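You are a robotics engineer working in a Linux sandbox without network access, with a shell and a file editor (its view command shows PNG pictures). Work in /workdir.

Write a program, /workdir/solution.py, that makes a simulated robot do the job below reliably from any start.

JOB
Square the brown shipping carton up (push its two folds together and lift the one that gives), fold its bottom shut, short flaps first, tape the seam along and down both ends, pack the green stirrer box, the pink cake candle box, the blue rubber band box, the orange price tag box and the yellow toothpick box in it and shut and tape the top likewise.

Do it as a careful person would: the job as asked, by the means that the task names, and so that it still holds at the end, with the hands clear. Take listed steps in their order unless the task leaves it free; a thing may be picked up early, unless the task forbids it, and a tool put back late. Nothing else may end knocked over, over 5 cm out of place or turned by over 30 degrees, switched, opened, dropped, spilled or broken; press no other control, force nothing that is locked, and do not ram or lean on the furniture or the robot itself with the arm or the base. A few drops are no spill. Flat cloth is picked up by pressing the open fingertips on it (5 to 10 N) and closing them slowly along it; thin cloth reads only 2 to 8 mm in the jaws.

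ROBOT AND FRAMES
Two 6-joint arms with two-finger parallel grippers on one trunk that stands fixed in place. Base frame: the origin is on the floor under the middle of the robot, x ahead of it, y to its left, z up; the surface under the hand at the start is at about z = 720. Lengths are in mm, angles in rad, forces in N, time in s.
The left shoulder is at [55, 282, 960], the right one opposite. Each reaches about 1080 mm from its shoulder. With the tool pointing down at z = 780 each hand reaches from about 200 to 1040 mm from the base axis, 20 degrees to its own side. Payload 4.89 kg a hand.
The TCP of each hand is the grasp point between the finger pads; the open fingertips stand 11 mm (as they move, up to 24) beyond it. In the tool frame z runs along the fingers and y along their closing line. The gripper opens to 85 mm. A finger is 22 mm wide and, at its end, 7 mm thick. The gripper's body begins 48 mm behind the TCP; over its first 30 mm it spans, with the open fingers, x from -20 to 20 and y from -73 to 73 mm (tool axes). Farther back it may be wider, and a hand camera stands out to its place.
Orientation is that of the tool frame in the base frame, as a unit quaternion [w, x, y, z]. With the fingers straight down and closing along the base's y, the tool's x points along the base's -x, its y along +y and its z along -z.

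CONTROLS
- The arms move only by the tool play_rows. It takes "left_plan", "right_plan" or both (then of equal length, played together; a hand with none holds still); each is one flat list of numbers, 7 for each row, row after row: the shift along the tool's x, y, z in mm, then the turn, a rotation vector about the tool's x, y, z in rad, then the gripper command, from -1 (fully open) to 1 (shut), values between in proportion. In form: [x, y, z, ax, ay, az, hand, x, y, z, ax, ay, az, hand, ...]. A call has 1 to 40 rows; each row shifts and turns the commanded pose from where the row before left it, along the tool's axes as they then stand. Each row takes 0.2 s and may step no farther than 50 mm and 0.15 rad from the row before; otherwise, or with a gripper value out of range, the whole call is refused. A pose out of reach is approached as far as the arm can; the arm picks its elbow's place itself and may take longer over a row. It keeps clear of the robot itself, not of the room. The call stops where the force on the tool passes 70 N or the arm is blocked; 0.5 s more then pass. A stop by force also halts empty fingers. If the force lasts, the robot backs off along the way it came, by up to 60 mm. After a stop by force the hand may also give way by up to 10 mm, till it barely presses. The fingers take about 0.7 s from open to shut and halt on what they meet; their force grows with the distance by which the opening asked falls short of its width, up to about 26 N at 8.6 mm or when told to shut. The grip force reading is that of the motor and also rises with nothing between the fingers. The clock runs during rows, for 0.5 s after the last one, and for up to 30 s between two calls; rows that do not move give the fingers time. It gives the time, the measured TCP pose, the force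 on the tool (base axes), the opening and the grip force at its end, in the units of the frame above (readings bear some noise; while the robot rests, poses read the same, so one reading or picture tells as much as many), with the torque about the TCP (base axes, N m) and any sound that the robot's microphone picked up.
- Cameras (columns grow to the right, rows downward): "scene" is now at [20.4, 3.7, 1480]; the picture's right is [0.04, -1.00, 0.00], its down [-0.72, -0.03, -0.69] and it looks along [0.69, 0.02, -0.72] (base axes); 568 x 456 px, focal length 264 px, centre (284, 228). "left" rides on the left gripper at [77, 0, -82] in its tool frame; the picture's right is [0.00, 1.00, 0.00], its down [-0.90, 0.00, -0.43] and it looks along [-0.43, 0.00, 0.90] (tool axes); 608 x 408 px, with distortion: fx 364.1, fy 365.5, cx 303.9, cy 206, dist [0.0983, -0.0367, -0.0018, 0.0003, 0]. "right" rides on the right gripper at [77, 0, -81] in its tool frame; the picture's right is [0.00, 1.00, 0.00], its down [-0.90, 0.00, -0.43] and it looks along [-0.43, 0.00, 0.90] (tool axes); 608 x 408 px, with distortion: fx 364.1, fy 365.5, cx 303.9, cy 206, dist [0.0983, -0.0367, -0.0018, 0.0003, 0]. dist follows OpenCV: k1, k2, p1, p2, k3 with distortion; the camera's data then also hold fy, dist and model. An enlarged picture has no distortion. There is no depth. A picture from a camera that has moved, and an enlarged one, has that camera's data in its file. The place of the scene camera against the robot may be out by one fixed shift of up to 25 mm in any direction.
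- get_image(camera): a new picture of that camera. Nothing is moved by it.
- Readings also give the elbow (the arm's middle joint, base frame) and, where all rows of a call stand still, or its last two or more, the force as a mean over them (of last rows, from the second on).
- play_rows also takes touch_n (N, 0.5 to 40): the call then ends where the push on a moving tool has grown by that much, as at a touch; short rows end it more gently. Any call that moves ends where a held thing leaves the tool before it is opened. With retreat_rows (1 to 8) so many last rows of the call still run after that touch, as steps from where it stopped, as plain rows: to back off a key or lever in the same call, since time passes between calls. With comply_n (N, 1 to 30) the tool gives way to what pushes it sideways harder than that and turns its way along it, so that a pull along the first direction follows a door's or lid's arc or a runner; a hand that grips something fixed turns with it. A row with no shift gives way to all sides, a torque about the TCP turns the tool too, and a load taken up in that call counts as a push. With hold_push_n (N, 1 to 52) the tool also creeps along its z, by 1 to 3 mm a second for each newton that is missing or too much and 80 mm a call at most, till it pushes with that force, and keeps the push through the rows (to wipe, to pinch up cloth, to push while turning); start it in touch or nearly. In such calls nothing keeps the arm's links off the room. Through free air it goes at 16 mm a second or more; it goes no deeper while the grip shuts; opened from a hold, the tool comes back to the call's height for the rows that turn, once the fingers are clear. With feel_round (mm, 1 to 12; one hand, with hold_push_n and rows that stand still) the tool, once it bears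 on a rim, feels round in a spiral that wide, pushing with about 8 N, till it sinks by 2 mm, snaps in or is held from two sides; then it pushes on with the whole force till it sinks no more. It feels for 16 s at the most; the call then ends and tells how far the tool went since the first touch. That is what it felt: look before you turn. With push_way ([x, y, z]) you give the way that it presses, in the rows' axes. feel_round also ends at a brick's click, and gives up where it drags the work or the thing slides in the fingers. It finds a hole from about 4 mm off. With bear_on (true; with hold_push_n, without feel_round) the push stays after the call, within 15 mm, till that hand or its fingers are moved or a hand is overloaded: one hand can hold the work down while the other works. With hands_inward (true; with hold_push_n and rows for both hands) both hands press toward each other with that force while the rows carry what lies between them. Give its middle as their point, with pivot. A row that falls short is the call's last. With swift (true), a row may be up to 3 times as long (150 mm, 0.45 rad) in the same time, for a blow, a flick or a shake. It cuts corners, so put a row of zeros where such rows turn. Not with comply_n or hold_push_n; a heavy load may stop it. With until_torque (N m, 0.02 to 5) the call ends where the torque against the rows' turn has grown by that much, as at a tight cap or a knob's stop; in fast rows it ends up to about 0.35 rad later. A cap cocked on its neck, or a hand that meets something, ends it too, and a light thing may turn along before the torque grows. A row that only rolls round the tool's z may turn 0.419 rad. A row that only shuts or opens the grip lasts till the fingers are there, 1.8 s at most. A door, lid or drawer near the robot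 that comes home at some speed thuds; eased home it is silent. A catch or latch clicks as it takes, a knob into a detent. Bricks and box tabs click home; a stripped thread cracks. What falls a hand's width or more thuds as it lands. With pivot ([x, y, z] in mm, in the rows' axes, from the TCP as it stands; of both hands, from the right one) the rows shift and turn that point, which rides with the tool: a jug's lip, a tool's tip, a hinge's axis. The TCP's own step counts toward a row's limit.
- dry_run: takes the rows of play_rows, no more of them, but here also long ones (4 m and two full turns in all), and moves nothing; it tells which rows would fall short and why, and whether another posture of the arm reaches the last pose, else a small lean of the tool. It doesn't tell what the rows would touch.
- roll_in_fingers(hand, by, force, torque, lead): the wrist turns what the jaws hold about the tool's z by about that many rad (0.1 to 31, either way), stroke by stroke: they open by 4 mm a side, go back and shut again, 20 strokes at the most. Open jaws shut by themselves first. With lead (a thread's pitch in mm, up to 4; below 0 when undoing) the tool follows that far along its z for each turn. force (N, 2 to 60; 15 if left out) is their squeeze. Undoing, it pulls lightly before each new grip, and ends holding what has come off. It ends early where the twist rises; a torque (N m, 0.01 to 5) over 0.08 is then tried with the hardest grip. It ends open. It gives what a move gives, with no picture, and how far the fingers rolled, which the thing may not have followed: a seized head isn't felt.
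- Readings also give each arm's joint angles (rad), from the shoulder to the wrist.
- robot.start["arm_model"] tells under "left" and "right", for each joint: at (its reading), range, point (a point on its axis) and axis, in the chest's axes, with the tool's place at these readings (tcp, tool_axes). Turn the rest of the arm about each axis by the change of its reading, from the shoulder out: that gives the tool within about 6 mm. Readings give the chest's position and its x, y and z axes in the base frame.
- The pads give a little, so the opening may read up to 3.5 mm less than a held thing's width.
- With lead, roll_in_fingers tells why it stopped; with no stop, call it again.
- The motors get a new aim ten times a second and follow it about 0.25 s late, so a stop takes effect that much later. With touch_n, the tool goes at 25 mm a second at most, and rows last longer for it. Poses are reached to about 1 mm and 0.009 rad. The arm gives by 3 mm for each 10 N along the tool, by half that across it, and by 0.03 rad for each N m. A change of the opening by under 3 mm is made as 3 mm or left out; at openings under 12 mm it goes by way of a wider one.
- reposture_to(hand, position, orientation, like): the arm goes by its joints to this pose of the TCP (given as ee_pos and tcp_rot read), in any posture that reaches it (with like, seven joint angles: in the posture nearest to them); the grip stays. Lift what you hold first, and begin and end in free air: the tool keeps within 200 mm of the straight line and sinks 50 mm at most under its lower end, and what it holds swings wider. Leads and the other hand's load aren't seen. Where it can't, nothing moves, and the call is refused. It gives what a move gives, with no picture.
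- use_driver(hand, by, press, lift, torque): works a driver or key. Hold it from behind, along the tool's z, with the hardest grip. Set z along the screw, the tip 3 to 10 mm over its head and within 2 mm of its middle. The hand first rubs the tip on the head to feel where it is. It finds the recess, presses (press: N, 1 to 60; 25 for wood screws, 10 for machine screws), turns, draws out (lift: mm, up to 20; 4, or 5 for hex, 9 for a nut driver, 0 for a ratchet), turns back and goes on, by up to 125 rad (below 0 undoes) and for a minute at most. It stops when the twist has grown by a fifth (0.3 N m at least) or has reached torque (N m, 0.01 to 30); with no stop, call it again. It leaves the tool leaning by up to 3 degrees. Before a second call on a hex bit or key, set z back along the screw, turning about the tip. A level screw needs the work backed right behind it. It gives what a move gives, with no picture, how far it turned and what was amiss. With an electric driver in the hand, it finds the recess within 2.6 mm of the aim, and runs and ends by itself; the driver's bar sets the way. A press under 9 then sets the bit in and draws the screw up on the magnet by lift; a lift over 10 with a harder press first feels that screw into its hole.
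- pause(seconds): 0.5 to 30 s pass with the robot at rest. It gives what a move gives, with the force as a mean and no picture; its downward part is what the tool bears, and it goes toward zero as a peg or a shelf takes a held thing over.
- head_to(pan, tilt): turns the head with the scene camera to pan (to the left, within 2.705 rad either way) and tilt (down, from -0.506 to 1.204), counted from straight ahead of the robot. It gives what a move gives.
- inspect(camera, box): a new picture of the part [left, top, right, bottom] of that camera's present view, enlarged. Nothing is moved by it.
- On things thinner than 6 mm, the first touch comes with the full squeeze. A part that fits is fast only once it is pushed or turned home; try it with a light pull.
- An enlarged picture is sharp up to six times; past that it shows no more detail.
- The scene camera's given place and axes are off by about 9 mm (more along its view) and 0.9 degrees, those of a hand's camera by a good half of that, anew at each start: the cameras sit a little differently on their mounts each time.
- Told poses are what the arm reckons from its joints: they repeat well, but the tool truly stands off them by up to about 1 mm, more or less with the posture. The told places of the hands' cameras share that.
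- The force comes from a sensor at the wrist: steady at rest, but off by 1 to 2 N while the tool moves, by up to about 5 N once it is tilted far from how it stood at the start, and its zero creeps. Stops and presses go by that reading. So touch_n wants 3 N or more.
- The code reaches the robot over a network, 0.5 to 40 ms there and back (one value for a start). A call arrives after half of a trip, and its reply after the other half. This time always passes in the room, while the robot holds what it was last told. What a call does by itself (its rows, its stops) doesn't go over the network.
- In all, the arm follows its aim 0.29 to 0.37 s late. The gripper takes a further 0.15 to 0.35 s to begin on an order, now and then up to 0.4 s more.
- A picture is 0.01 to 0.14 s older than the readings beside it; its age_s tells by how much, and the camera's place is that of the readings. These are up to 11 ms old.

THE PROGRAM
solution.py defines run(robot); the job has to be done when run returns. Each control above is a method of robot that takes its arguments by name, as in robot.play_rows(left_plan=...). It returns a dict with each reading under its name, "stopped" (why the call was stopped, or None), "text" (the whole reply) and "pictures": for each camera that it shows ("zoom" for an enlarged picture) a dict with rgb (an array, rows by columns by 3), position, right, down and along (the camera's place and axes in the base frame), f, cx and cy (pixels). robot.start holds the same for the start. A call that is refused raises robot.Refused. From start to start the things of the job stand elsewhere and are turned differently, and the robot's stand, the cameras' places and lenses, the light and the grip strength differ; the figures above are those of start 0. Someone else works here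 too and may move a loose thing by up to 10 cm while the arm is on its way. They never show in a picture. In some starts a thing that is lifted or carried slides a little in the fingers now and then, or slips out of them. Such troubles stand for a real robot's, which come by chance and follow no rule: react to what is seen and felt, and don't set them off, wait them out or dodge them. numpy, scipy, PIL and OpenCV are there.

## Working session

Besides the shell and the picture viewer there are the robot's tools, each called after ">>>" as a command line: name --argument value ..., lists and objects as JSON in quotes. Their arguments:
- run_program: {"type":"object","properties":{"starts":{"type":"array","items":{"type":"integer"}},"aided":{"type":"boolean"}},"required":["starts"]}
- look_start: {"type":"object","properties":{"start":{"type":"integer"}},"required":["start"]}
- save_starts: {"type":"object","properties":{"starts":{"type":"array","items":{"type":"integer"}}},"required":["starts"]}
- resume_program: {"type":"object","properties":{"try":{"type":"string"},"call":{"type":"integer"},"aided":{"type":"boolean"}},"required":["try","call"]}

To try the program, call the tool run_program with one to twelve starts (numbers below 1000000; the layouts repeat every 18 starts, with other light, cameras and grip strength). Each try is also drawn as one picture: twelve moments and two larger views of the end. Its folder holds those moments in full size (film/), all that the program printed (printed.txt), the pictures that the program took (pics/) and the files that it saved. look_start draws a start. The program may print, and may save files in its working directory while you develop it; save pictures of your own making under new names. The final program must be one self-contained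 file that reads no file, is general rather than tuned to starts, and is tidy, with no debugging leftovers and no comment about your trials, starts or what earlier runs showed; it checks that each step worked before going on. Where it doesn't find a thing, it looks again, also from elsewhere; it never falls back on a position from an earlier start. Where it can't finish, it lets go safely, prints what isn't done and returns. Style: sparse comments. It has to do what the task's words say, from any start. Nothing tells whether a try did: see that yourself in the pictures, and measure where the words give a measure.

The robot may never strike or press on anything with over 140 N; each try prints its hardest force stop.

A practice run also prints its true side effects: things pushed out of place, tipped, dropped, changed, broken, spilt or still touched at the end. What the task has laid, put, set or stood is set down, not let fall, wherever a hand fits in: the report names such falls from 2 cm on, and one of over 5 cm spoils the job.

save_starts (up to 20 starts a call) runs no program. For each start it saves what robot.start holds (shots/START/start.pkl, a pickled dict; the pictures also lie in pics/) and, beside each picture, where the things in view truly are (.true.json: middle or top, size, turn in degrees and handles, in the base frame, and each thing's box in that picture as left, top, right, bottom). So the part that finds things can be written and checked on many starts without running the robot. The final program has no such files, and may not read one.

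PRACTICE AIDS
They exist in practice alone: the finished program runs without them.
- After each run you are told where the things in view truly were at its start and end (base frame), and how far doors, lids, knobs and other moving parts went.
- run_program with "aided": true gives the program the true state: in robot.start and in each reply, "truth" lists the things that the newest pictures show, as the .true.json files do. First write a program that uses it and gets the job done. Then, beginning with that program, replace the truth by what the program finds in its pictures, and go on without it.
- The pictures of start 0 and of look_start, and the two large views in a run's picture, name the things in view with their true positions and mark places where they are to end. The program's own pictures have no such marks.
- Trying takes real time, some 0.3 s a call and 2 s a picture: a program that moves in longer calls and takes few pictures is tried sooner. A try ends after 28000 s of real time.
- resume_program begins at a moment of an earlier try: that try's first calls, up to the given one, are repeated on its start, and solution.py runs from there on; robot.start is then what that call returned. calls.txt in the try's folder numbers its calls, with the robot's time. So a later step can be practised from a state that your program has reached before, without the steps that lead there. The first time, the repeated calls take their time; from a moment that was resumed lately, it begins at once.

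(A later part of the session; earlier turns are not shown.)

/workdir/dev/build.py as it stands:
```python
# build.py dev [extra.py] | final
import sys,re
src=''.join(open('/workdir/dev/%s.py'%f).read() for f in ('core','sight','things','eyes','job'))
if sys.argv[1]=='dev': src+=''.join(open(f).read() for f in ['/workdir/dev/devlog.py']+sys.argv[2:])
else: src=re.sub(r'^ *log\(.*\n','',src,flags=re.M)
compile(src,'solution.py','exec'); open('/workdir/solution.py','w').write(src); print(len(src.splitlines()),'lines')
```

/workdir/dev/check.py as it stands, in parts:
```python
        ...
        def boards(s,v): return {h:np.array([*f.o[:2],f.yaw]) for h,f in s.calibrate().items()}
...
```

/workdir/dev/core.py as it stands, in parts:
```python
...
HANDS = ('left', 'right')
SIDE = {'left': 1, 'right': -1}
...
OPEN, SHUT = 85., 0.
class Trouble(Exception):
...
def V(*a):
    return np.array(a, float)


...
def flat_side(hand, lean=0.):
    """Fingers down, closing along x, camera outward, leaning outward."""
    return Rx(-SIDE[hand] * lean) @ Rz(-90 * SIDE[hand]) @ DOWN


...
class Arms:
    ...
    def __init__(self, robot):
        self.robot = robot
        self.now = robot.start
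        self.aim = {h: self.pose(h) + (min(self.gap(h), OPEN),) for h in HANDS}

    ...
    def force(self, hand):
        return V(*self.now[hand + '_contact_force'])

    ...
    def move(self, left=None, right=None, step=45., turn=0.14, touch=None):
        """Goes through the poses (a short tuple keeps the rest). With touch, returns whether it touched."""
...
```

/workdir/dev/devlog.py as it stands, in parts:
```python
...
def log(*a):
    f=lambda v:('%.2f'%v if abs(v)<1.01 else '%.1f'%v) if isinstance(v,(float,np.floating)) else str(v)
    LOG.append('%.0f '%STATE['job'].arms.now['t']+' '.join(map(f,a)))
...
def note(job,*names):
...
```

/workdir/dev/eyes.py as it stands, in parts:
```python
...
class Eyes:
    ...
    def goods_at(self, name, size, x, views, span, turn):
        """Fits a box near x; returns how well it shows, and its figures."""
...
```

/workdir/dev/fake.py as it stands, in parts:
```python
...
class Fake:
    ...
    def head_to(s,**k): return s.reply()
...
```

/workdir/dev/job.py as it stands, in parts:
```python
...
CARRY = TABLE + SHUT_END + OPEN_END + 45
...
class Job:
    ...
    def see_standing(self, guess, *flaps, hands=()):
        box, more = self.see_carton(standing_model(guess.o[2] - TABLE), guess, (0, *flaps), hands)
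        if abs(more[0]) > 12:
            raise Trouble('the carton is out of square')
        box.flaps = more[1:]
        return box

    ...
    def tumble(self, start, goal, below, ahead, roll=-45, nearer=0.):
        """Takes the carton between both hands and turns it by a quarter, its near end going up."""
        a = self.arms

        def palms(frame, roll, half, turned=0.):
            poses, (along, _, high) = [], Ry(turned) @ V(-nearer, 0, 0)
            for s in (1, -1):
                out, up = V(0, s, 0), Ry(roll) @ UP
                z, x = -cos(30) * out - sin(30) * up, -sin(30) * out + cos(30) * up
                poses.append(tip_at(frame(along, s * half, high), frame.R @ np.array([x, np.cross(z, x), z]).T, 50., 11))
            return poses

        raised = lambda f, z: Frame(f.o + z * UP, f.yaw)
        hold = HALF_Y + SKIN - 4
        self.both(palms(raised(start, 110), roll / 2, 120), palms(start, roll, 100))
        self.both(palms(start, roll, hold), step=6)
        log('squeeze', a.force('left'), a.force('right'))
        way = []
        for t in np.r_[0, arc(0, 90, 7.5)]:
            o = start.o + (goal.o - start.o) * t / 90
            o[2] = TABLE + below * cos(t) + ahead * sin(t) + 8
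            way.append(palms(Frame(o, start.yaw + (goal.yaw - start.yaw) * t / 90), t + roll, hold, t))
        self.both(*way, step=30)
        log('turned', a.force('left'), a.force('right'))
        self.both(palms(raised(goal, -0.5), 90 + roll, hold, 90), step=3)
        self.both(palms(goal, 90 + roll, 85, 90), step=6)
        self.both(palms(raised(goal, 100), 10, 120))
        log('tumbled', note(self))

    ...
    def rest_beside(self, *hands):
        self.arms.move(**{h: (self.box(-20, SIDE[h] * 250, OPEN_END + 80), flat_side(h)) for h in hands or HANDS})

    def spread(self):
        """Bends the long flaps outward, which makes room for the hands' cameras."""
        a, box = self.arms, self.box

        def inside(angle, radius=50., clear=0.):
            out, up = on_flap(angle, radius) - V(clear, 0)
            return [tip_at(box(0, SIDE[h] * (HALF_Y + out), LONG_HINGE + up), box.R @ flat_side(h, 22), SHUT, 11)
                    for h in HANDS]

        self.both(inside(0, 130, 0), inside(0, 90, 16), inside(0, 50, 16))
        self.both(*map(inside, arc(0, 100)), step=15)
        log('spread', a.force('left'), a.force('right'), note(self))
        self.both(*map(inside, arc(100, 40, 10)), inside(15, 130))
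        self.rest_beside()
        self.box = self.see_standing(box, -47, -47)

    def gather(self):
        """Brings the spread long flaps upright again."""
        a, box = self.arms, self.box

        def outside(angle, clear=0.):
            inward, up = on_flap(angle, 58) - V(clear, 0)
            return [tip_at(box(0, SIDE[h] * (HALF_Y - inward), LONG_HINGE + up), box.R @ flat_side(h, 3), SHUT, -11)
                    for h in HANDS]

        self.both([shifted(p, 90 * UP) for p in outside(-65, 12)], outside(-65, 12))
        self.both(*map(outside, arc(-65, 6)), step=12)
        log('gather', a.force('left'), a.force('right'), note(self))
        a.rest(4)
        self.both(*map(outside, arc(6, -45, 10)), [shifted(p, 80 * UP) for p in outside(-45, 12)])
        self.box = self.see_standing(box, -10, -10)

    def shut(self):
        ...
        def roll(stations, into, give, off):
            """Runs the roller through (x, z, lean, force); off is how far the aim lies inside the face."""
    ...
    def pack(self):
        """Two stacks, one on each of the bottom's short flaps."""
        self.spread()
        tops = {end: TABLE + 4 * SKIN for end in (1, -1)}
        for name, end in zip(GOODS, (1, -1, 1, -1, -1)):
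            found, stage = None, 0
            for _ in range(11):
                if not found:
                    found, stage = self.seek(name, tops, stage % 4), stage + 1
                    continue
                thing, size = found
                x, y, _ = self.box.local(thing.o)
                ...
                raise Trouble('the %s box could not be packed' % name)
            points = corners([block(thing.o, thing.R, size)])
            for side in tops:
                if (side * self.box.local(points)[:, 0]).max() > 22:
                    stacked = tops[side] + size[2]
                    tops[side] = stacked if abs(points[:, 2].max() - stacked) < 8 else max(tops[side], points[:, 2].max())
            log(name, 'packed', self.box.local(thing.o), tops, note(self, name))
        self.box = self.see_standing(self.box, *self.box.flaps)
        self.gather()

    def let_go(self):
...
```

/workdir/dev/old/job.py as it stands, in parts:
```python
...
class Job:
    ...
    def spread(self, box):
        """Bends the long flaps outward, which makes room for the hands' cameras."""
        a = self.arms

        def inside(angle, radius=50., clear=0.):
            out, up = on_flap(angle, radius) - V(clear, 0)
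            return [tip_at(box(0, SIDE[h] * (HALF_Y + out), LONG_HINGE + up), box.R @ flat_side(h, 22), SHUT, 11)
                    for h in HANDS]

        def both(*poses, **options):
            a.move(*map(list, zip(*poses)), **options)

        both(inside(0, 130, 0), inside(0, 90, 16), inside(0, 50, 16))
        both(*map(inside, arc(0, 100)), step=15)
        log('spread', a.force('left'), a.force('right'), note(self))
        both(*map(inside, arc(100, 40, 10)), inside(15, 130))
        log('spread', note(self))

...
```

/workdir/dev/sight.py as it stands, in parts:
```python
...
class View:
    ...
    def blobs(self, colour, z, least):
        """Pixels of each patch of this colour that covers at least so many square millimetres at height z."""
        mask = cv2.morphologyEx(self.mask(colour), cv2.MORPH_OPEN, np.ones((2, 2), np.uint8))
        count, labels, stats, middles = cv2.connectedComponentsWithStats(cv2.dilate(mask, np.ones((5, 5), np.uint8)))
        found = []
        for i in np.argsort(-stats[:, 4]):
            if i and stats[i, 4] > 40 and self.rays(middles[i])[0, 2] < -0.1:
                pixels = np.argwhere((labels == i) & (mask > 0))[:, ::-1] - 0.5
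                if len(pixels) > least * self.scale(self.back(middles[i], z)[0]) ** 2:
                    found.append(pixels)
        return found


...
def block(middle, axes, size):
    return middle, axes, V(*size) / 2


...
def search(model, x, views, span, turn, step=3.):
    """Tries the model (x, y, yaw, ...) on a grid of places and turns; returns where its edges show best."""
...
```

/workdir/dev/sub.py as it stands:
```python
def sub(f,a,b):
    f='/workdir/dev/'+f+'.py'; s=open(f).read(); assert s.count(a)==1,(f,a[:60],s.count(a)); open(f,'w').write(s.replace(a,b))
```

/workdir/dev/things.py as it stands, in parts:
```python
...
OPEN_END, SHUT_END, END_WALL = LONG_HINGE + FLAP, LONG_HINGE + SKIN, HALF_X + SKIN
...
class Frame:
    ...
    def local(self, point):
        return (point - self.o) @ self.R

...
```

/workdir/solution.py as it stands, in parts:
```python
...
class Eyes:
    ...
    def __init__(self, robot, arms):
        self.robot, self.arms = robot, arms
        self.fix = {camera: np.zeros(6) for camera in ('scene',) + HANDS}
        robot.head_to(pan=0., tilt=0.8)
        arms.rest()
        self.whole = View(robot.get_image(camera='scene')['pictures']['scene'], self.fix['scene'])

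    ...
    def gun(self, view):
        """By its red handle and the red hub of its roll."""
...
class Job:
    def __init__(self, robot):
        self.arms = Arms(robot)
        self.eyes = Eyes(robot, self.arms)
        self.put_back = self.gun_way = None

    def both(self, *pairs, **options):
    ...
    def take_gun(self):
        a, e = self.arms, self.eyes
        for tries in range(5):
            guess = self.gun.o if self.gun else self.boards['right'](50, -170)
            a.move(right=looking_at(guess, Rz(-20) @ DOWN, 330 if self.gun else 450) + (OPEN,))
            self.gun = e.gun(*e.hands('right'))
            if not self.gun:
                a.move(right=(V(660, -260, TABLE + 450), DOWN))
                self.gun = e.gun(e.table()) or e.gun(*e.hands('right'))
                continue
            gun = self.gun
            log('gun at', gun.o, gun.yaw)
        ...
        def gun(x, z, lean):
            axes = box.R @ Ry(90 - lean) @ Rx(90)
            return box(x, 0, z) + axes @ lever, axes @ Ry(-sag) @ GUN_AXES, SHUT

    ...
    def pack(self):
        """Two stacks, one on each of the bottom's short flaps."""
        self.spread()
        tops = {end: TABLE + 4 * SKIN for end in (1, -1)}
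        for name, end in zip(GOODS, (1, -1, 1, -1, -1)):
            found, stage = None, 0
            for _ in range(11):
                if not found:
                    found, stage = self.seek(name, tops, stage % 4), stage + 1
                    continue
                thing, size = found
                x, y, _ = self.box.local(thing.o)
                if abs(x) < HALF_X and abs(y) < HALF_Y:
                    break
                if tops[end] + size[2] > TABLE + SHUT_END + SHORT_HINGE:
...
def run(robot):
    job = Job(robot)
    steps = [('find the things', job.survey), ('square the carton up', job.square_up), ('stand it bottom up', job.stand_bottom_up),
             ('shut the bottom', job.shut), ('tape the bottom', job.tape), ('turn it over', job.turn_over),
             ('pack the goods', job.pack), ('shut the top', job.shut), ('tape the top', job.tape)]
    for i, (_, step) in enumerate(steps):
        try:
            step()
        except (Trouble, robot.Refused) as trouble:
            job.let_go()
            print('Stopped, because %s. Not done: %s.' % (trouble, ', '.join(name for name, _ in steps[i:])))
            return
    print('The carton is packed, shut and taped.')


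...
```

>>> run_program --starts '[666,696,703,736]' --aided true

```text
start 666: the program ran to its end; ended at 1217 s after 748 calls; force stops 0; side effects: none; picture: runs/035_start666/film.png
truly, at the start (base frame, mm): brown shipping carton middle [739.0, 10.0, 722.0], turned -96.0 degrees; green stirrer box middle [625.0, 222.0, 747.0], turned -92.0 degrees; brown shipping carton inside top [695.0, 14.0, 793.0], turned -96.0 degrees; pink cake candle box middle [710.0, 222.0, 745.0], turned -86.0 degrees; blue rubber band box middle [755.0, -306.0, 749.0], turned -96.0 degrees; orange price tag box middle [792.0, 222.0, 746.0], turned -93.0 degrees; yellow toothpick box middle [665.0, -302.0, 747.0], turned -90.0 degrees; short goods board middle [713.0, -304.0, 726.0], turned -93.0 degrees; red tape gun middle [758.0, -478.0, 749.0], turned 8.0 degrees; brown shipping carton right wall middle [722.0, -165.0, 724.0], turned to 2.0 degrees (shut 90.0, open 0.0); brown shipping carton right bottom flap middle [640.0, -156.0, 724.0], turned to -0.0 degrees (shut 90.0, open 0.0); brown shipping carton right top flap middle [804.0, -172.0, 724.0], turned to -0.0 degrees (shut 90.0, open 0.0); brown shipping carton back wall middle [726.0, -129.0, 731.0], turned to 178.0 degrees (shut 90.0, open 0.0); brown shipping carton back bottom flap middle [640.0, -121.0, 731.0], turned to 0.0 degrees (shut 90.0, open 0.0); brown shipping carton back top flap middle [812.0, -138.0, 731.0], turned to 0.0 degrees (shut 90.0, open 0.0); brown shipping carton left bottom flap middle [661.0, 53.0, 728.0], turned to 0.0 degrees (shut 90.0, open 0.0)
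truly, at the end (base frame, mm): brown shipping carton middle [693.0, 19.0, 772.0], turned -4.0 degrees; brown shipping carton front top flap middle [691.0, -17.0, 823.0], turned to 90.3 degrees (shut 90.0, open 0.0); short goods board middle [713.0, -304.0, 726.0], turned -93.0 degrees; long goods board middle [750.0, 222.0, 730.0], turned -90.0 degrees; brown shipping carton left top flap middle [621.0, -47.0, 819.0], turned to 89.9 degrees (shut 90.0, open 0.0); brown shipping carton right top flap middle [763.0, -59.0, 819.0], turned to 89.9 degrees (shut 90.0, open 0.0); red tape gun middle [765.0, -495.0, 749.0], turned -7.0 degrees; brown shipping carton back top flap middle [693.0, -90.0, 823.0], turned to 90.2 degrees (shut 90.0, open 0.0); rubber ball middle [875.0, 222.0, 754.0], turned -90.0 degrees; brown shipping carton left wall middle [585.0, -47.0, 772.0], turned to 87.3 degrees (shut 90.0, open 0.0); brown shipping carton right wall middle [798.0, -60.0, 772.0], turned to 87.3 degrees (shut 90.0, open 0.0); brown shipping carton back wall middle [690.0, -125.0, 772.0], turned to 92.7 degrees (shut 90.0, open 0.0); brown shipping carton left bottom flap middle [621.0, -47.0, 725.0], turned to 89.7 degrees (shut 90.0, open 0.0); brown shipping carton back bottom flap middle [693.0, -90.0, 722.0], turned to 90.0 degrees (shut 90.0, open 0.0); shipping carton leaflet middle [1066.0, -131.0, 853.0], turned -103.0 degrees
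truly, parts that move: brown shipping carton right wall turns from 90 (shut) to 0 (open) degrees: 2 at the start, 2 to 134.6 on the way, 87.3 at the end; brown shipping carton right bottom flap turns from 90 (shut) to 0 (open) degrees: -0 at the start, -0 to 91 on the way, 89.7 at the end; brown shipping carton right top flap turns from 90 (shut) to 0 (open) degrees: -0 at the start, -0 to 90 on the way, 89.9 at the end; brown shipping carton back wall turns from 90 (shut) to 0 (open) degrees: 178 at the start, 45.4 to 178 on the way, 92.7 at the end; brown shipping carton back bottom flap turns from 90 (shut) to 0 (open) degrees: 0 at the start, 0 to 90.4 on the way, 90 at the end; brown shipping carton back top flap turns from 90 (shut) to 0 (open) degrees: 0 at the start, -95.4 to 90.3 on the way, 90.2 at the end; brown shipping carton left bottom flap turns from 90 (shut) to 0 (open) degrees: 0 at the start, 0 to 92.5 on the way, 89.7 at the end; brown shipping carton left wall turns from 90 (shut) to 0 (open) degrees: 2 at the start, 2 to 134.6 on the way, 87.3 at the end
The carton is packed, shut and taped.

start 696: the program ran to its end; ended at 1161 s after 736 calls; force stops 0; side effects: none; picture: runs/035_start696/film.png
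truly, at the start (base frame, mm): brown shipping carton middle [795.0, 8.0, 722.0], turned -72.0 degrees; green stirrer box middle [708.0, 220.0, 747.0], turned 69.0 degrees; brown shipping carton inside top [752.0, -5.0, 793.0], turned -72.0 degrees; pink cake candle box middle [810.0, 222.0, 745.0], turned -86.0 degrees; blue rubber band box middle [845.0, -316.0, 749.0], turned -91.0 degrees; orange price tag box middle [898.0, 199.0, 746.0], turned 126.0 degrees; yellow toothpick box middle [755.0, -320.0, 747.0], turned -85.0 degrees; brown shipping carton left bottom flap middle [706.0, 17.0, 728.0], turned to 0.0 degrees (shut 90.0, open 0.0); brown shipping carton back bottom flap middle [755.0, -151.0, 731.0], turned to 0.0 degrees (shut 90.0, open 0.0); brown shipping carton right bottom flap middle [769.0, -184.0, 724.0], turned to -0.0 degrees (shut 90.0, open 0.0); brown shipping carton front bottom flap middle [713.0, -18.0, 722.0], turned to 0.0 degrees (shut 90.0, open 0.0); brown shipping carton left wall middle [784.0, 42.0, 728.0], turned to 2.0 degrees (shut 90.0, open 0.0); long goods board middle [850.0, 222.0, 730.0], turned -90.0 degrees; short goods board middle [803.0, -318.0, 726.0], turned -88.0 degrees
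truly, at the end (base frame, mm): brown shipping carton middle [747.0, 13.0, 772.0], turned -2.0 degrees; brown shipping carton front top flap middle [746.0, -23.0, 823.0], turned to 90.3 degrees (shut 90.0, open 0.0); short goods board middle [803.0, -318.0, 726.0], turned -88.0 degrees; brown shipping carton left top flap middle [676.0, -55.0, 819.0], turned to 90.0 degrees (shut 90.0, open 0.0); red tape gun middle [889.0, -498.0, 749.0], turned -2.0 degrees; long goods board middle [850.0, 222.0, 730.0], turned -90.0 degrees; brown shipping carton right top flap middle [819.0, -63.0, 819.0], turned to 90.0 degrees (shut 90.0, open 0.0); brown shipping carton back top flap middle [749.0, -95.0, 823.0], turned to 90.2 degrees (shut 90.0, open 0.0); brown shipping carton front bottom flap middle [746.0, -23.0, 722.0], turned to 90.0 degrees (shut 90.0, open 0.0); brown shipping carton left wall middle [641.0, -55.0, 772.0], turned to 87.3 degrees (shut 90.0, open 0.0); brown shipping carton right wall middle [854.0, -63.0, 772.0], turned to 87.3 degrees (shut 90.0, open 0.0); rubber ball middle [975.0, 222.0, 754.0], turned -90.0 degrees; brown shipping carton left bottom flap middle [676.0, -55.0, 725.0], turned to 89.7 degrees (shut 90.0, open 0.0); brown shipping carton back wall middle [748.0, -131.0, 772.0], turned to 92.7 degrees (shut 90.0, open 0.0); brown shipping carton back bottom flap middle [749.0, -95.0, 722.0], turned to 90.0 degrees (shut 90.0, open 0.0); shipping carton leaflet middle [1131.0, -95.0, 853.0], turned -99.0 degrees
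truly, parts that move: brown shipping carton left bottom flap turns from 90 (shut) to 0 (open) degrees: 0 at the start, 0 to 91.2 on the way, 89.7 at the end; brown shipping carton back bottom flap turns from 90 (shut) to 0 (open) degrees: 0 at the start, 0 to 90.4 on the way, 90 at the end; brown shipping carton right bottom flap turns from 90 (shut) to 0 (open) degrees: -0 at the start, -0 to 90.8 on the way, 89.7 at the end; brown shipping carton front bottom flap turns from 90 (shut) to 0 (open) degrees: 0 at the start, 0 to 90.3 on the way, 90 at the end; brown shipping carton left wall turns from 90 (shut) to 0 (open) degrees: 2 at the start, 2 to 135 on the way, 87.3 at the end; brown shipping carton left top flap turns from 90 (shut) to 0 (open) degrees: 0 at the start, 0 to 90 on the way, 90 at the end; brown shipping carton back wall turns from 90 (shut) to 0 (open) degrees: 178 at the start, 45 to 178 on the way, 92.7 at the end; brown shipping carton right wall turns from 90 (shut) to 0 (open) degrees: 2 at the start, 2 to 135 on the way, 87.3 at the end
The carton is packed, shut and taped.

start 703: the program ran to its end; ended at 1189 s after 749 calls; force stops 0; side effects: none; picture: runs/035_start703/film.png
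truly, at the start (base frame, mm): brown shipping carton middle [808.0, -48.0, 722.0], turned -91.0 degrees; green stirrer box middle [722.0, 189.0, 747.0], turned -95.0 degrees; brown shipping carton inside top [764.0, -47.0, 793.0], turned -91.0 degrees; pink cake candle box middle [807.0, 184.0, 745.0], turned -89.0 degrees; blue rubber band box middle [836.0, -373.0, 749.0], turned -100.0 degrees; orange price tag box middle [950.0, 115.0, 746.0], turned 2.0 degrees; yellow toothpick box middle [747.0, -362.0, 747.0], turned -94.0 degrees; brown shipping carton back bottom flap middle [719.0, -186.0, 731.0], turned to 0.0 degrees (shut 90.0, open 0.0); brown shipping carton back wall middle [806.0, -188.0, 731.0], turned to 178.0 degrees (shut 90.0, open 0.0); short goods board middle [795.0, -368.0, 726.0], turned -97.0 degrees; brown shipping carton front bottom flap middle [722.0, -47.0, 722.0], turned to 0.0 degrees (shut 90.0, open 0.0); long goods board middle [846.0, 181.0, 730.0], turned -93.0 degrees; brown shipping carton left bottom flap middle [727.0, -11.0, 728.0], turned to 0.0 degrees (shut 90.0, open 0.0); brown shipping carton back top flap middle [892.0, -190.0, 731.0], turned to 0.0 degrees (shut 90.0, open 0.0); brown shipping carton left wall middle [809.0, -13.0, 728.0], turned to 2.0 degrees (shut 90.0, open 0.0); rubber ball middle [971.0, 174.0, 754.0], turned -93.0 degrees
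truly, at the end (base frame, mm): brown shipping carton middle [756.0, -29.0, 772.0], turned -3.0 degrees; green stirrer box middle [804.0, -106.0, 742.0], turned -94.0 degrees; brown shipping carton front top flap middle [754.0, -65.0, 823.0], turned to 90.3 degrees (shut 90.0, open 0.0); short goods board middle [795.0, -368.0, 726.0], turned -97.0 degrees; long goods board middle [846.0, 181.0, 730.0], turned -93.0 degrees; brown shipping carton left top flap middle [684.0, -95.0, 819.0], turned to 90.0 degrees (shut 90.0, open 0.0); red tape gun middle [846.0, -527.0, 749.0], turned -7.0 degrees; brown shipping carton right top flap middle [826.0, -107.0, 819.0], turned to 90.0 degrees (shut 90.0, open 0.0); brown shipping carton back top flap middle [756.0, -137.0, 823.0], turned to 90.2 degrees (shut 90.0, open 0.0); brown shipping carton front bottom flap middle [754.0, -65.0, 722.0], turned to 90.0 degrees (shut 90.0, open 0.0); brown shipping carton left wall middle [648.0, -95.0, 772.0], turned to 87.3 degrees (shut 90.0, open 0.0); brown shipping carton back wall middle [754.0, -173.0, 772.0], turned to 92.7 degrees (shut 90.0, open 0.0); brown shipping carton right wall middle [861.0, -107.0, 772.0], turned to 87.3 degrees (shut 90.0, open 0.0); rubber ball middle [971.0, 174.0, 754.0], turned -93.0 degrees; shipping carton leaflet middle [1162.0, -248.0, 853.0], turned -86.0 degrees
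truly, parts that move: brown shipping carton back bottom flap turns from 90 (shut) to 0 (open) degrees: 0 at the start, 0 to 90.4 on the way, 90 at the end; brown shipping carton back wall turns from 90 (shut) to 0 (open) degrees: 178 at the start, 46.1 to 178 on the way, 92.7 at the end; brown shipping carton front bottom flap turns from 90 (shut) to 0 (open) degrees: 0 at the start, 0 to 90.3 on the way, 90 at the end; brown shipping carton left bottom flap turns from 90 (shut) to 0 (open) degrees: 0 at the start, 0 to 92 on the way, 89.7 at the end; brown shipping carton back top flap turns from 90 (shut) to 0 (open) degrees: 0 at the start, -95.1 to 90.3 on the way, 90.2 at the end; brown shipping carton left wall turns from 90 (shut) to 0 (open) degrees: 2 at the start, 2 to 133.9 on the way, 87.3 at the end; brown shipping carton right bottom flap turns from 90 (shut) to 0 (open) degrees: -0 at the start, -0 to 92.5 on the way, 89.7 at the end; brown shipping carton left top flap turns from 90 (shut) to 0 (open) degrees: 0 at the start, 0 to 90.5 on the way, 90 at the end
The carton is packed, shut and taped.

start 736: the program ran to its end; ended at 1212 s after 744 calls; force stops 0; side effects: none; picture: runs/035_start736/film.png
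truly, at the start (base frame, mm): brown shipping carton middle [793.0, -46.0, 722.0], turned -89.0 degrees; green stirrer box middle [662.0, 178.0, 747.0], turned -94.0 degrees; brown shipping carton inside top [749.0, -47.0, 793.0], turned -89.0 degrees; pink cake candle box middle [747.0, 176.0, 745.0], turned -88.0 degrees; blue rubber band box middle [764.0, -378.0, 749.0], turned -95.0 degrees; orange price tag box middle [829.0, 174.0, 746.0], turned -95.0 degrees; yellow toothpick box middle [674.0, -376.0, 747.0], turned -89.0 degrees; brown shipping carton back bottom flap middle [709.0, -188.0, 731.0], turned to 0.0 degrees (shut 90.0, open 0.0); short goods board middle [722.0, -377.0, 726.0], turned -92.0 degrees; brown shipping carton back wall middle [796.0, -186.0, 731.0], turned to 178.0 degrees (shut 90.0, open 0.0); long goods board middle [787.0, 175.0, 730.0], turned -92.0 degrees; brown shipping carton front bottom flap middle [707.0, -48.0, 722.0], turned to 0.0 degrees (shut 90.0, open 0.0); brown shipping carton back top flap middle [882.0, -185.0, 731.0], turned to 0.0 degrees (shut 90.0, open 0.0); brown shipping carton left bottom flap middle [710.0, -13.0, 728.0], turned to 0.0 degrees (shut 90.0, open 0.0); rubber ball middle [912.0, 171.0, 754.0], turned -92.0 degrees; brown shipping carton left wall middle [793.0, -11.0, 728.0], turned to 2.0 degrees (shut 90.0, open 0.0)
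truly, at the end (base frame, mm): brown shipping carton middle [706.0, -38.0, 772.0], turned -3.0 degrees; brown shipping carton front top flap middle [704.0, -73.0, 823.0], turned to 90.3 degrees (shut 90.0, open 0.0); short goods board middle [722.0, -377.0, 726.0], turned -92.0 degrees; long goods board middle [787.0, 175.0, 730.0], turned -92.0 degrees; brown shipping carton left top flap middle [634.0, -104.0, 819.0], turned to 90.0 degrees (shut 90.0, open 0.0); red tape gun middle [813.0, -554.0, 749.0], turned -6.0 degrees; brown shipping carton right top flap middle [776.0, -115.0, 819.0], turned to 90.0 degrees (shut 90.0, open 0.0); brown shipping carton back top flap middle [706.0, -146.0, 823.0], turned to 90.2 degrees (shut 90.0, open 0.0); brown shipping carton front bottom flap middle [704.0, -73.0, 722.0], turned to 90.0 degrees (shut 90.0, open 0.0); brown shipping carton left wall middle [598.0, -104.0, 772.0], turned to 87.3 degrees (shut 90.0, open 0.0); rubber ball middle [912.0, 171.0, 754.0], turned -92.0 degrees; brown shipping carton right wall middle [812.0, -115.0, 772.0], turned to 87.3 degrees (shut 90.0, open 0.0); brown shipping carton back wall middle [704.0, -181.0, 772.0], turned to 92.7 degrees (shut 90.0, open 0.0); brown shipping carton back bottom flap middle [706.0, -146.0, 722.0], turned to 90.0 degrees (shut 90.0, open 0.0); shipping carton leaflet middle [1078.0, -177.0, 853.0], turned -106.0 degrees
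truly, parts that move: brown shipping carton back bottom flap turns from 90 (shut) to 0 (open) degrees: 0 at the start, 0 to 90.4 on the way, 90 at the end; brown shipping carton back wall turns from 90 (shut) to 0 (open) degrees: 178 at the start, 45.5 to 178 on the way, 92.7 at the end; brown shipping carton front bottom flap turns from 90 (shut) to 0 (open) degrees: 0 at the start, 0 to 90.3 on the way, 90 at the end; brown shipping carton back top flap turns from 90 (shut) to 0 (open) degrees: 0 at the start, -96 to 90.3 on the way, 90.2 at the end; brown shipping carton left bottom flap turns from 90 (shut) to 0 (open) degrees: 0 at the start, 0 to 93 on the way, 89.7 at the end; brown shipping carton left wall turns from 90 (shut) to 0 (open) degrees: 2 at the start, 2 to 134.5 on the way, 87.3 at the end; brown shipping carton right bottom flap turns from 90 (shut) to 0 (open) degrees: -0 at the start, -0 to 90.9 on the way, 89.7 at the end; brown shipping carton right wall turns from 90 (shut) to 0 (open) degrees: 2 at the start, 2 to 134.5 on the way, 87.3 at the end
The carton is packed, shut and taped.
```

```bash
cd /workdir; for n in 666 703; do grep -E "seek|packed" runs/035_start$n/log.txt | sed 's/btf.*//; s/ftf.*//' | cut -c1-150; done; grep -h " carton \[" runs/035*/log.txt | awk '{print $NF}' | sort -n | head -12 | xargs
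```

```text
575 seek green 0 [625.  220.9 747. ]
581 seek green 1 [624.5 221.  747.1]
586 seek green 2 None
602 seek green 3 [624.5 221.1 747.1]
647 green packed [ 49.5  -1.3 -32.5] {1: 757.0, -1: 727.0} | w [685 -53 772] y-2; green  [735, -56, 742] y-92 t0; 
647 seek pink 0 [710.  221.2 745. ]
695 seek pink 2 None
729 seek pink 3 [709.6 221.6 745.1]
773 pink packed [-46.8  -0.3 -33.8] {1: 757.0, -1: 753.0} | w [685 -53 772] y-2; pink c [640, -51, 740] y-92 t0; 
773 seek blue 0 [ 755.7 -307.7  749. ]
781 seek blue 1 [ 756.2 -307.5  748.9]
833 seek blue 2 [732.1 -55.8 772.1]
833 blue packed [47.  -0.6 -0.7] {1: 791.0, -1: 753.0} | w [685 -53 772] y-2; blue r [732, -54, 774] y-92 t0; 
833 seek orange 0 None
840 seek orange 1 [792.1 220.9 746.3]
891 seek orange 2 [638.9 -52.8 767. ]
891 orange packed [-47.1   0.4  -5.7] {1: 791.0, -1: 781.0} | w [685 -53 772] y-2; orange [640, -51, 767] y-92 t0; 
891 seek yellow 0 [ 665.7 -303.8  747. ]
943 seek yellow 2 None
956 seek yellow 3 [ 666.  -304.7  747.1]
1009 seek yellow 2 [638.9 -51.3 800.2]
1009 yellow packed [-46.7   0.8  27.5] {1: 791.0, -1: 811.0} | w [685 -53 772] y-2; yellow [638, -51, 796] y-91 t0; 
537 seek green 0 [722.1 188.7 747. ]
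542 seek green 1 [720.9 189.1 747.1]
548 seek green 2 None
563 seek green 3 [716.1 188.4 754.4]
608 green packed [ 48.9  -0.  -33. ] {1: 757.0, -1: 727.0} | w [ 747 -102  772] y-2; green  [797, -106, 742] y-93 t0; 
608 seek pink 0 [807.8 184.5 745. ]
655 seek pink 2 None
691 seek pink 3 [805.5 184.7 745.3]
734 pink packed [-47.9  -1.  -33.4] {1: 757.0, -1: 753.0} | w [ 747 -102  772] y-2; pink c [701, -101, 740] y-92 t0; 
734 seek blue 0 [ 837.3 -361.8  749. ]
748 seek blue 1 [ 838.  -373.7  749. ]
823 seek blue 2 [ 793.  -104.   771.2]
823 blue packed [45.9 -2.4 -1.5] {1: 791.0, -1: 753.0} | w [ 747 -102  772] y-2; blue r [792, -104, 774] y-91 t0; 
823 seek orange 0 [955.8 116.6 746. ]
876 seek orange 2 [ 702.1 -117.9  767.1]
876 orange packed [-46.1 -16.9  -5.7] {1: 791.0, -1: 781.0} | w [ 747 -102  772] y-2; orange [703, -118, 767] y-93 t0; 
876 seek yellow 0 [ 747.2 -362.3  747. ]
926 seek yellow 2 None
941 seek yellow 3 None
941 seek yellow 0 [ 749.9 -364.   747. ]
992 seek yellow 2 [ 699.9 -100.7  796. ]
992 yellow packed [-47.1  -0.9  23.3] {1: 791.0, -1: 811.0} | w [ 747 -102  772] y-2; yellow [700, -101, 796] y-91 t0; 
0.37 0.39 0.40 0.40 0.40 0.40 0.41 0.41 0.41 0.41 0.42 0.42
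```

```bash
cd /workdir; cat > /tmp/ed.py <<'E'
exec(open('/workdir/dev/sub.py').read())
s=open('/workdir/dev/core.py').read()
s='''"""Squares up a shipping carton, tapes its bottom, packs five boxes in it, and shuts and tapes its top.

Lengths are in mm and angles in degrees. Things are found by fitting their known shapes to the edges in the pictures.
"""
'''+s
open('/workdir/dev/core.py','w').write(s)
sub('core','''        self.robot = robot
        self.now = robot.start
''','''        self.robot, self.now, self.row = robot, robot.start, 0
''')
sub('job','''        self.put_back = self.gun_way = None
''','''        self.boards = self.edge = self.lane = self.spot = self.box = self.gun = None
        self.put_back = self.gun_way = self.holding = None
''')
sub('job',"""        for tries in range(5):
            guess = self.gun.o""","""        for _ in range(5):
            guess = self.gun.o""")
sub('job',"for _ in range(11):","for _ in range(16):")
sub('job',"except (Trouble, robot.Refused) as trouble:","except Exception as trouble:")
sub('job',"print('Stopped, because %s. Not done: %s.'","print('Stopped: %s. Not done: %s.'")
sub('eyes',"""        robot.head_to(pan=0., tilt=0.8)
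""","""        self.seen_boards = None
        robot.head_to(pan=0., tilt=0.8)
""")
E
python3 /tmp/ed.py; python3 dev/build.py final; python3 -m pyflakes solution.py 2>&1 | head; awk 'length>128 {print FILENAME":"FNR": "length": "$0}' dev/{core,sight,things,eyes,job}.py | grep -v "log(" | cut -c1-190; python3 - <<'E'
import ast,collections
src=open('/workdir/solution.py').read(); T=ast.parse(src)
names=collections.Counter([n.id for n in ast.walk(T) if isinstance(n,ast.Name) and isinstance(n.ctx,ast.Load)]+[n.attr for n in ast.walk(T) if isinstance(n,ast.Attribute) and isinstance(n.ctx,ast.Load)])
for n in ast.walk(T):
    if isinstance(n,(ast.FunctionDef,ast.ClassDef)) and not names[n.name] and not n.name.startswith('__'): print('unused def',n.name)
    if isinstance(n,ast.FunctionDef):
        st={m.id for m in ast.walk(n) if isinstance(m,ast.Name) and isinstance(m.ctx,ast.Store)}|{a.arg for a in n.args.args}; ld={m.id for m in ast.walk(n) if isinstance(m,ast.Name) and isinstance(m.ctx,ast.Load)}
        if st-ld-{'_','self'}: print('unused in',n.name,st-ld-{'_','self'})
for n in T.body:
    if isinstance(n,ast.Assign):
        for m in ast.walk(n):
            if isinstance(m,ast.Name) and isinstance(m.ctx,ast.Store) and not names[m.id]: print('unused const',m.id)
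E
```

```text
1386 lines
python3.13: No module named pyflakes
dev/sight.py:120: 129:         self.local, self.block, self.pixels, self.across = (a[which] for a in (self.local, self.block, self.pixels, self.across))
dev/eyes.py:21: 130:         self.places = np.dstack(np.meshgrid(np.arange(420, 1200, self.CELL), np.arange(-760, 560, self.CELL), [z], indexing='ij'))
dev/eyes.py:174: 129:                         worth, x = self.goods_at(name, size, (*middle[:2], yaw + turn, level + size[2] / 2, 0, 0), views, 18, 36)
dev/eyes.py:196: 130:         rim = np.vstack([np.linspace(a, b, int(np.linalg.norm(b - a) / 8) + 1, False) for a, b in zip(hull, np.roll(hull, 1, 0))])
dev/job.py:506: 141:         down = roll([(far - x, top, t, f) for x, t, f in ((145, 12, 8.5), (165, 24, 8), (185, 36, 7), (205, 48, 6.5))], V(0, -1), 0.45, down)
dev/job.py:509: 132:         a.move(right=[gun(near - 10, top - down, 48), gun(near - 20, top - down - 2, 48), gun(near - 20, SHUT_END - 6, 48)], step=5)
dev/job.py:512: 150:         a.move(right=[gun(near - 26, low, 48), gun(near - 38, low + 12, 36), gun(near - 38, SHUT_END - 10, 22), gun(near - 35, top + 45, 5)], step=25)
dev/job.py:560: 131:             a.move(**{h: (V(min(self.boards[h].o[0], 800), self.lane + SIDE[h] * (260 if stage == 1 else 190), CARRY + 50 * stage),
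dev/job.py:724: 131:     steps = [('find the things', job.survey), ('square the carton up', job.square_up), ('stand it bottom up', job.stand_bottom_up),
unused def run
unused in blobs {'count'}
unused in tumble {'a'}
unused in spread {'a'}
```

```bash
cd /workdir; python3 - <<'E'
import glob,re,numpy as np
S={'spread':[],'gather':[],'tumbled':[]}
for d in glob.glob('/workdir/runs/03[235]_*'):
    L=open(d+'/log.txt').read().split('\n'); k=None
    for l in L:
        w=l.split()
        if len(w)>1 and w[1] in S: k=w[1]
        elif k and ' carton [' in l:
            x=np.array(re.search(r'\[(.*?)\]',l).group(1).split(),float)
            if len(x)==6: S[k]+=list(x[4:])
            k=None
for k,a in S.items(): print(k,len(a),np.percentile(a,[0,5,50,95,100]))
E
cat > /tmp/ed.py <<'E'
exec(open('/workdir/dev/sub.py').read())
sub('sight',"count, labels, stats, middles =","_, labels, stats, middles =")
sub('sight',"        self.local, self.block, self.pixels, self.across = (a[which] for a in (self.local, self.block, self.pixels, self.across))\n",
"        self.local, self.block = self.local[which], self.block[which]\n        self.pixels, self.across = self.pixels[which], self.across[which]\n")
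sub('eyes',"        self.places = np.dstack(np.meshgrid(np.arange(420, 1200, self.CELL), np.arange(-760, 560, self.CELL), [z], indexing='ij'))\n",
"        xs, ys = np.arange(420, 1200, self.CELL), np.arange(-760, 560, self.CELL)\n        self.places = np.dstack(np.meshgrid(xs, ys, [z], indexing='ij'))\n")
sub('eyes',"                        worth, x = self.goods_at(name, size, (*middle[:2], yaw + turn, level + size[2] / 2, 0, 0), views, 18, 36)\n",
"                        start = *middle[:2], yaw + turn, level + size[2] / 2, 0, 0\n                        worth, x = self.goods_at(name, size, start, views, 18, 36)\n")
sub('eyes',"        rim = np.vstack([np.linspace(a, b, int(np.linalg.norm(b - a) / 8) + 1, False) for a, b in zip(hull, np.roll(hull, 1, 0))])\n",
"        sides = zip(hull, np.roll(hull, 1, 0))\n        rim = np.vstack([np.linspace(a, b, int(np.linalg.norm(b - a) / 8) + 1, False) for a, b in sides])\n")
sub('job',"        down = roll([(far - x, top, t, f) for x, t, f in ((145, 12, 8.5), (165, 24, 8), (185, 36, 7), (205, 48, 6.5))], V(0, -1), 0.45, down)\n",
"        leaning = (145, 12, 8.5), (165, 24, 8), (185, 36, 7), (205, 48, 6.5)\n        down = roll([(far - x, top, lean, force) for x, lean, force in leaning], V(0, -1), 0.45, down)\n")
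sub('job',"gun(near - 20, top - down - 2, 48), gun(near - 20, SHUT_END - 6, 48)], step=5)","gun(near - 20, top - down - 2, 48),\n                      gun(near - 20, SHUT_END - 6, 48)], step=5)")
sub('job',"gun(near - 38, low + 12, 36), gun(near - 38, SHUT_END - 10, 22), gun(near - 35, top + 45, 5)], step=25)","gun(near - 38, low + 12, 36), gun(near - 38, SHUT_END - 10, 22),\n                      gun(near - 35, top + 45, 5)], step=25)")
sub('job',"""            a.move(**{h: (V(min(self.boards[h].o[0], 800), self.lane + SIDE[h] * (260 if stage == 1 else 190), CARRY + 50 * stage),
                          flat_side(h), OPEN) for h in HANDS})
""","""            out, z = 260 if stage == 1 else 190, CARRY + 50 * stage
            a.move(**{h: (V(min(self.boards[h].o[0], 800), self.lane + SIDE[h] * out, z), flat_side(h), OPEN) for h in HANDS})
""")
sub('job',"""    steps = [('find the things', job.survey), ('square the carton up', job.square_up), ('stand it bottom up', job.stand_bottom_up),
             ('shut the bottom', job.shut), ('tape the bottom', job.tape), ('turn it over', job.turn_over),
             ('pack the goods', job.pack), ('shut the top', job.shut), ('tape the top', job.tape)]
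""","""    steps = [('find the things', job.survey),
             ('square the carton up', job.square_up),
             ('stand it bottom up', job.stand_bottom_up),
             ('shut the bottom', job.shut),
             ('tape the bottom', job.tape),
             ('turn it over', job.turn_over),
             ('pack the goods', job.pack),
             ('shut the top', job.shut),
             ('tape the top', job.tape)]
""")
sub('job','''its near end going up."""
        a = self.arms

''','''its near end going up."""
''')
sub('job',"log('squeeze', a.force('left'), a.force('right'))","log('squeeze', self.arms.force('left'), self.arms.force('right'))")
sub('job',"log('turned', a.force('left'), a.force('right'))","log('turned', self.arms.force('left'), self.arms.force('right'))")
sub('job','''for the hands' cameras."""
        a, box = self.arms, self.box
''','''for the hands' cameras."""
        box = self.box
''')
sub('job',"log('spread', a.force('left'), a.force('right'), note(self))","log('spread', note(self))")
sub('job',"""        self.rest_beside()
        self.box = self.see_standing(box, -47, -47)
""","""        self.rest_beside()
""")
sub('job',"""        self.box = self.see_standing(box, -10, -10)
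""","""
    def set_flaps(self, bend, angle):
        \"\"\"Bends the long flaps till they are seen to rest near this angle.\"\"\"
        for _ in range(3):
            bend()
            self.box = self.see_standing(self.box, angle, angle)
            if np.all(abs(self.box.flaps - angle) < 20):
                return
        raise Trouble('the long flaps do not stay as they were bent')
""")
sub('job',"        self.spread()\n","        self.set_flaps(self.spread, -47)\n")
sub('job',"        self.gather()\n","        self.set_flaps(self.gather, -10)\n")
E
python3 /tmp/ed.py; CLOSE=60 python3 dev/check.py 4 0 | sed 's/push_open.*31.6;*//'; python3 dev/build.py dev
```

```text
spread 50 [-58.7   -50.255 -48.6   -47.8   -47.2  ]
gather 50 [-16.4   -13.13  -11.45   -9.545  -7.3  ]
tumbled 104 [-2.  -1.6  0.1  1.7  2.1]
== 4 edge 635 t 423: 
== 0 edge 551 t 422: 
1493 lines
```

```bash
cd /workdir; python3 dev/build.py final; cp solution.py dev/old/final_a.py; grep -n "log(\|note(\|truth" solution.py; python3 -c "
import runpy; runpy.run_path('solution.py'); print([n%18 for n in (1008,1029,1048,1071,1095,1115,1121,1144,1154,1183,1196,1212)])"
```

```text
1404 lines
688:        redness = view.sample(np.log(red / blue), view.project(places))
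[0, 3, 4, 9, 15, 17, 5, 10, 2, 13, 8, 6]
```

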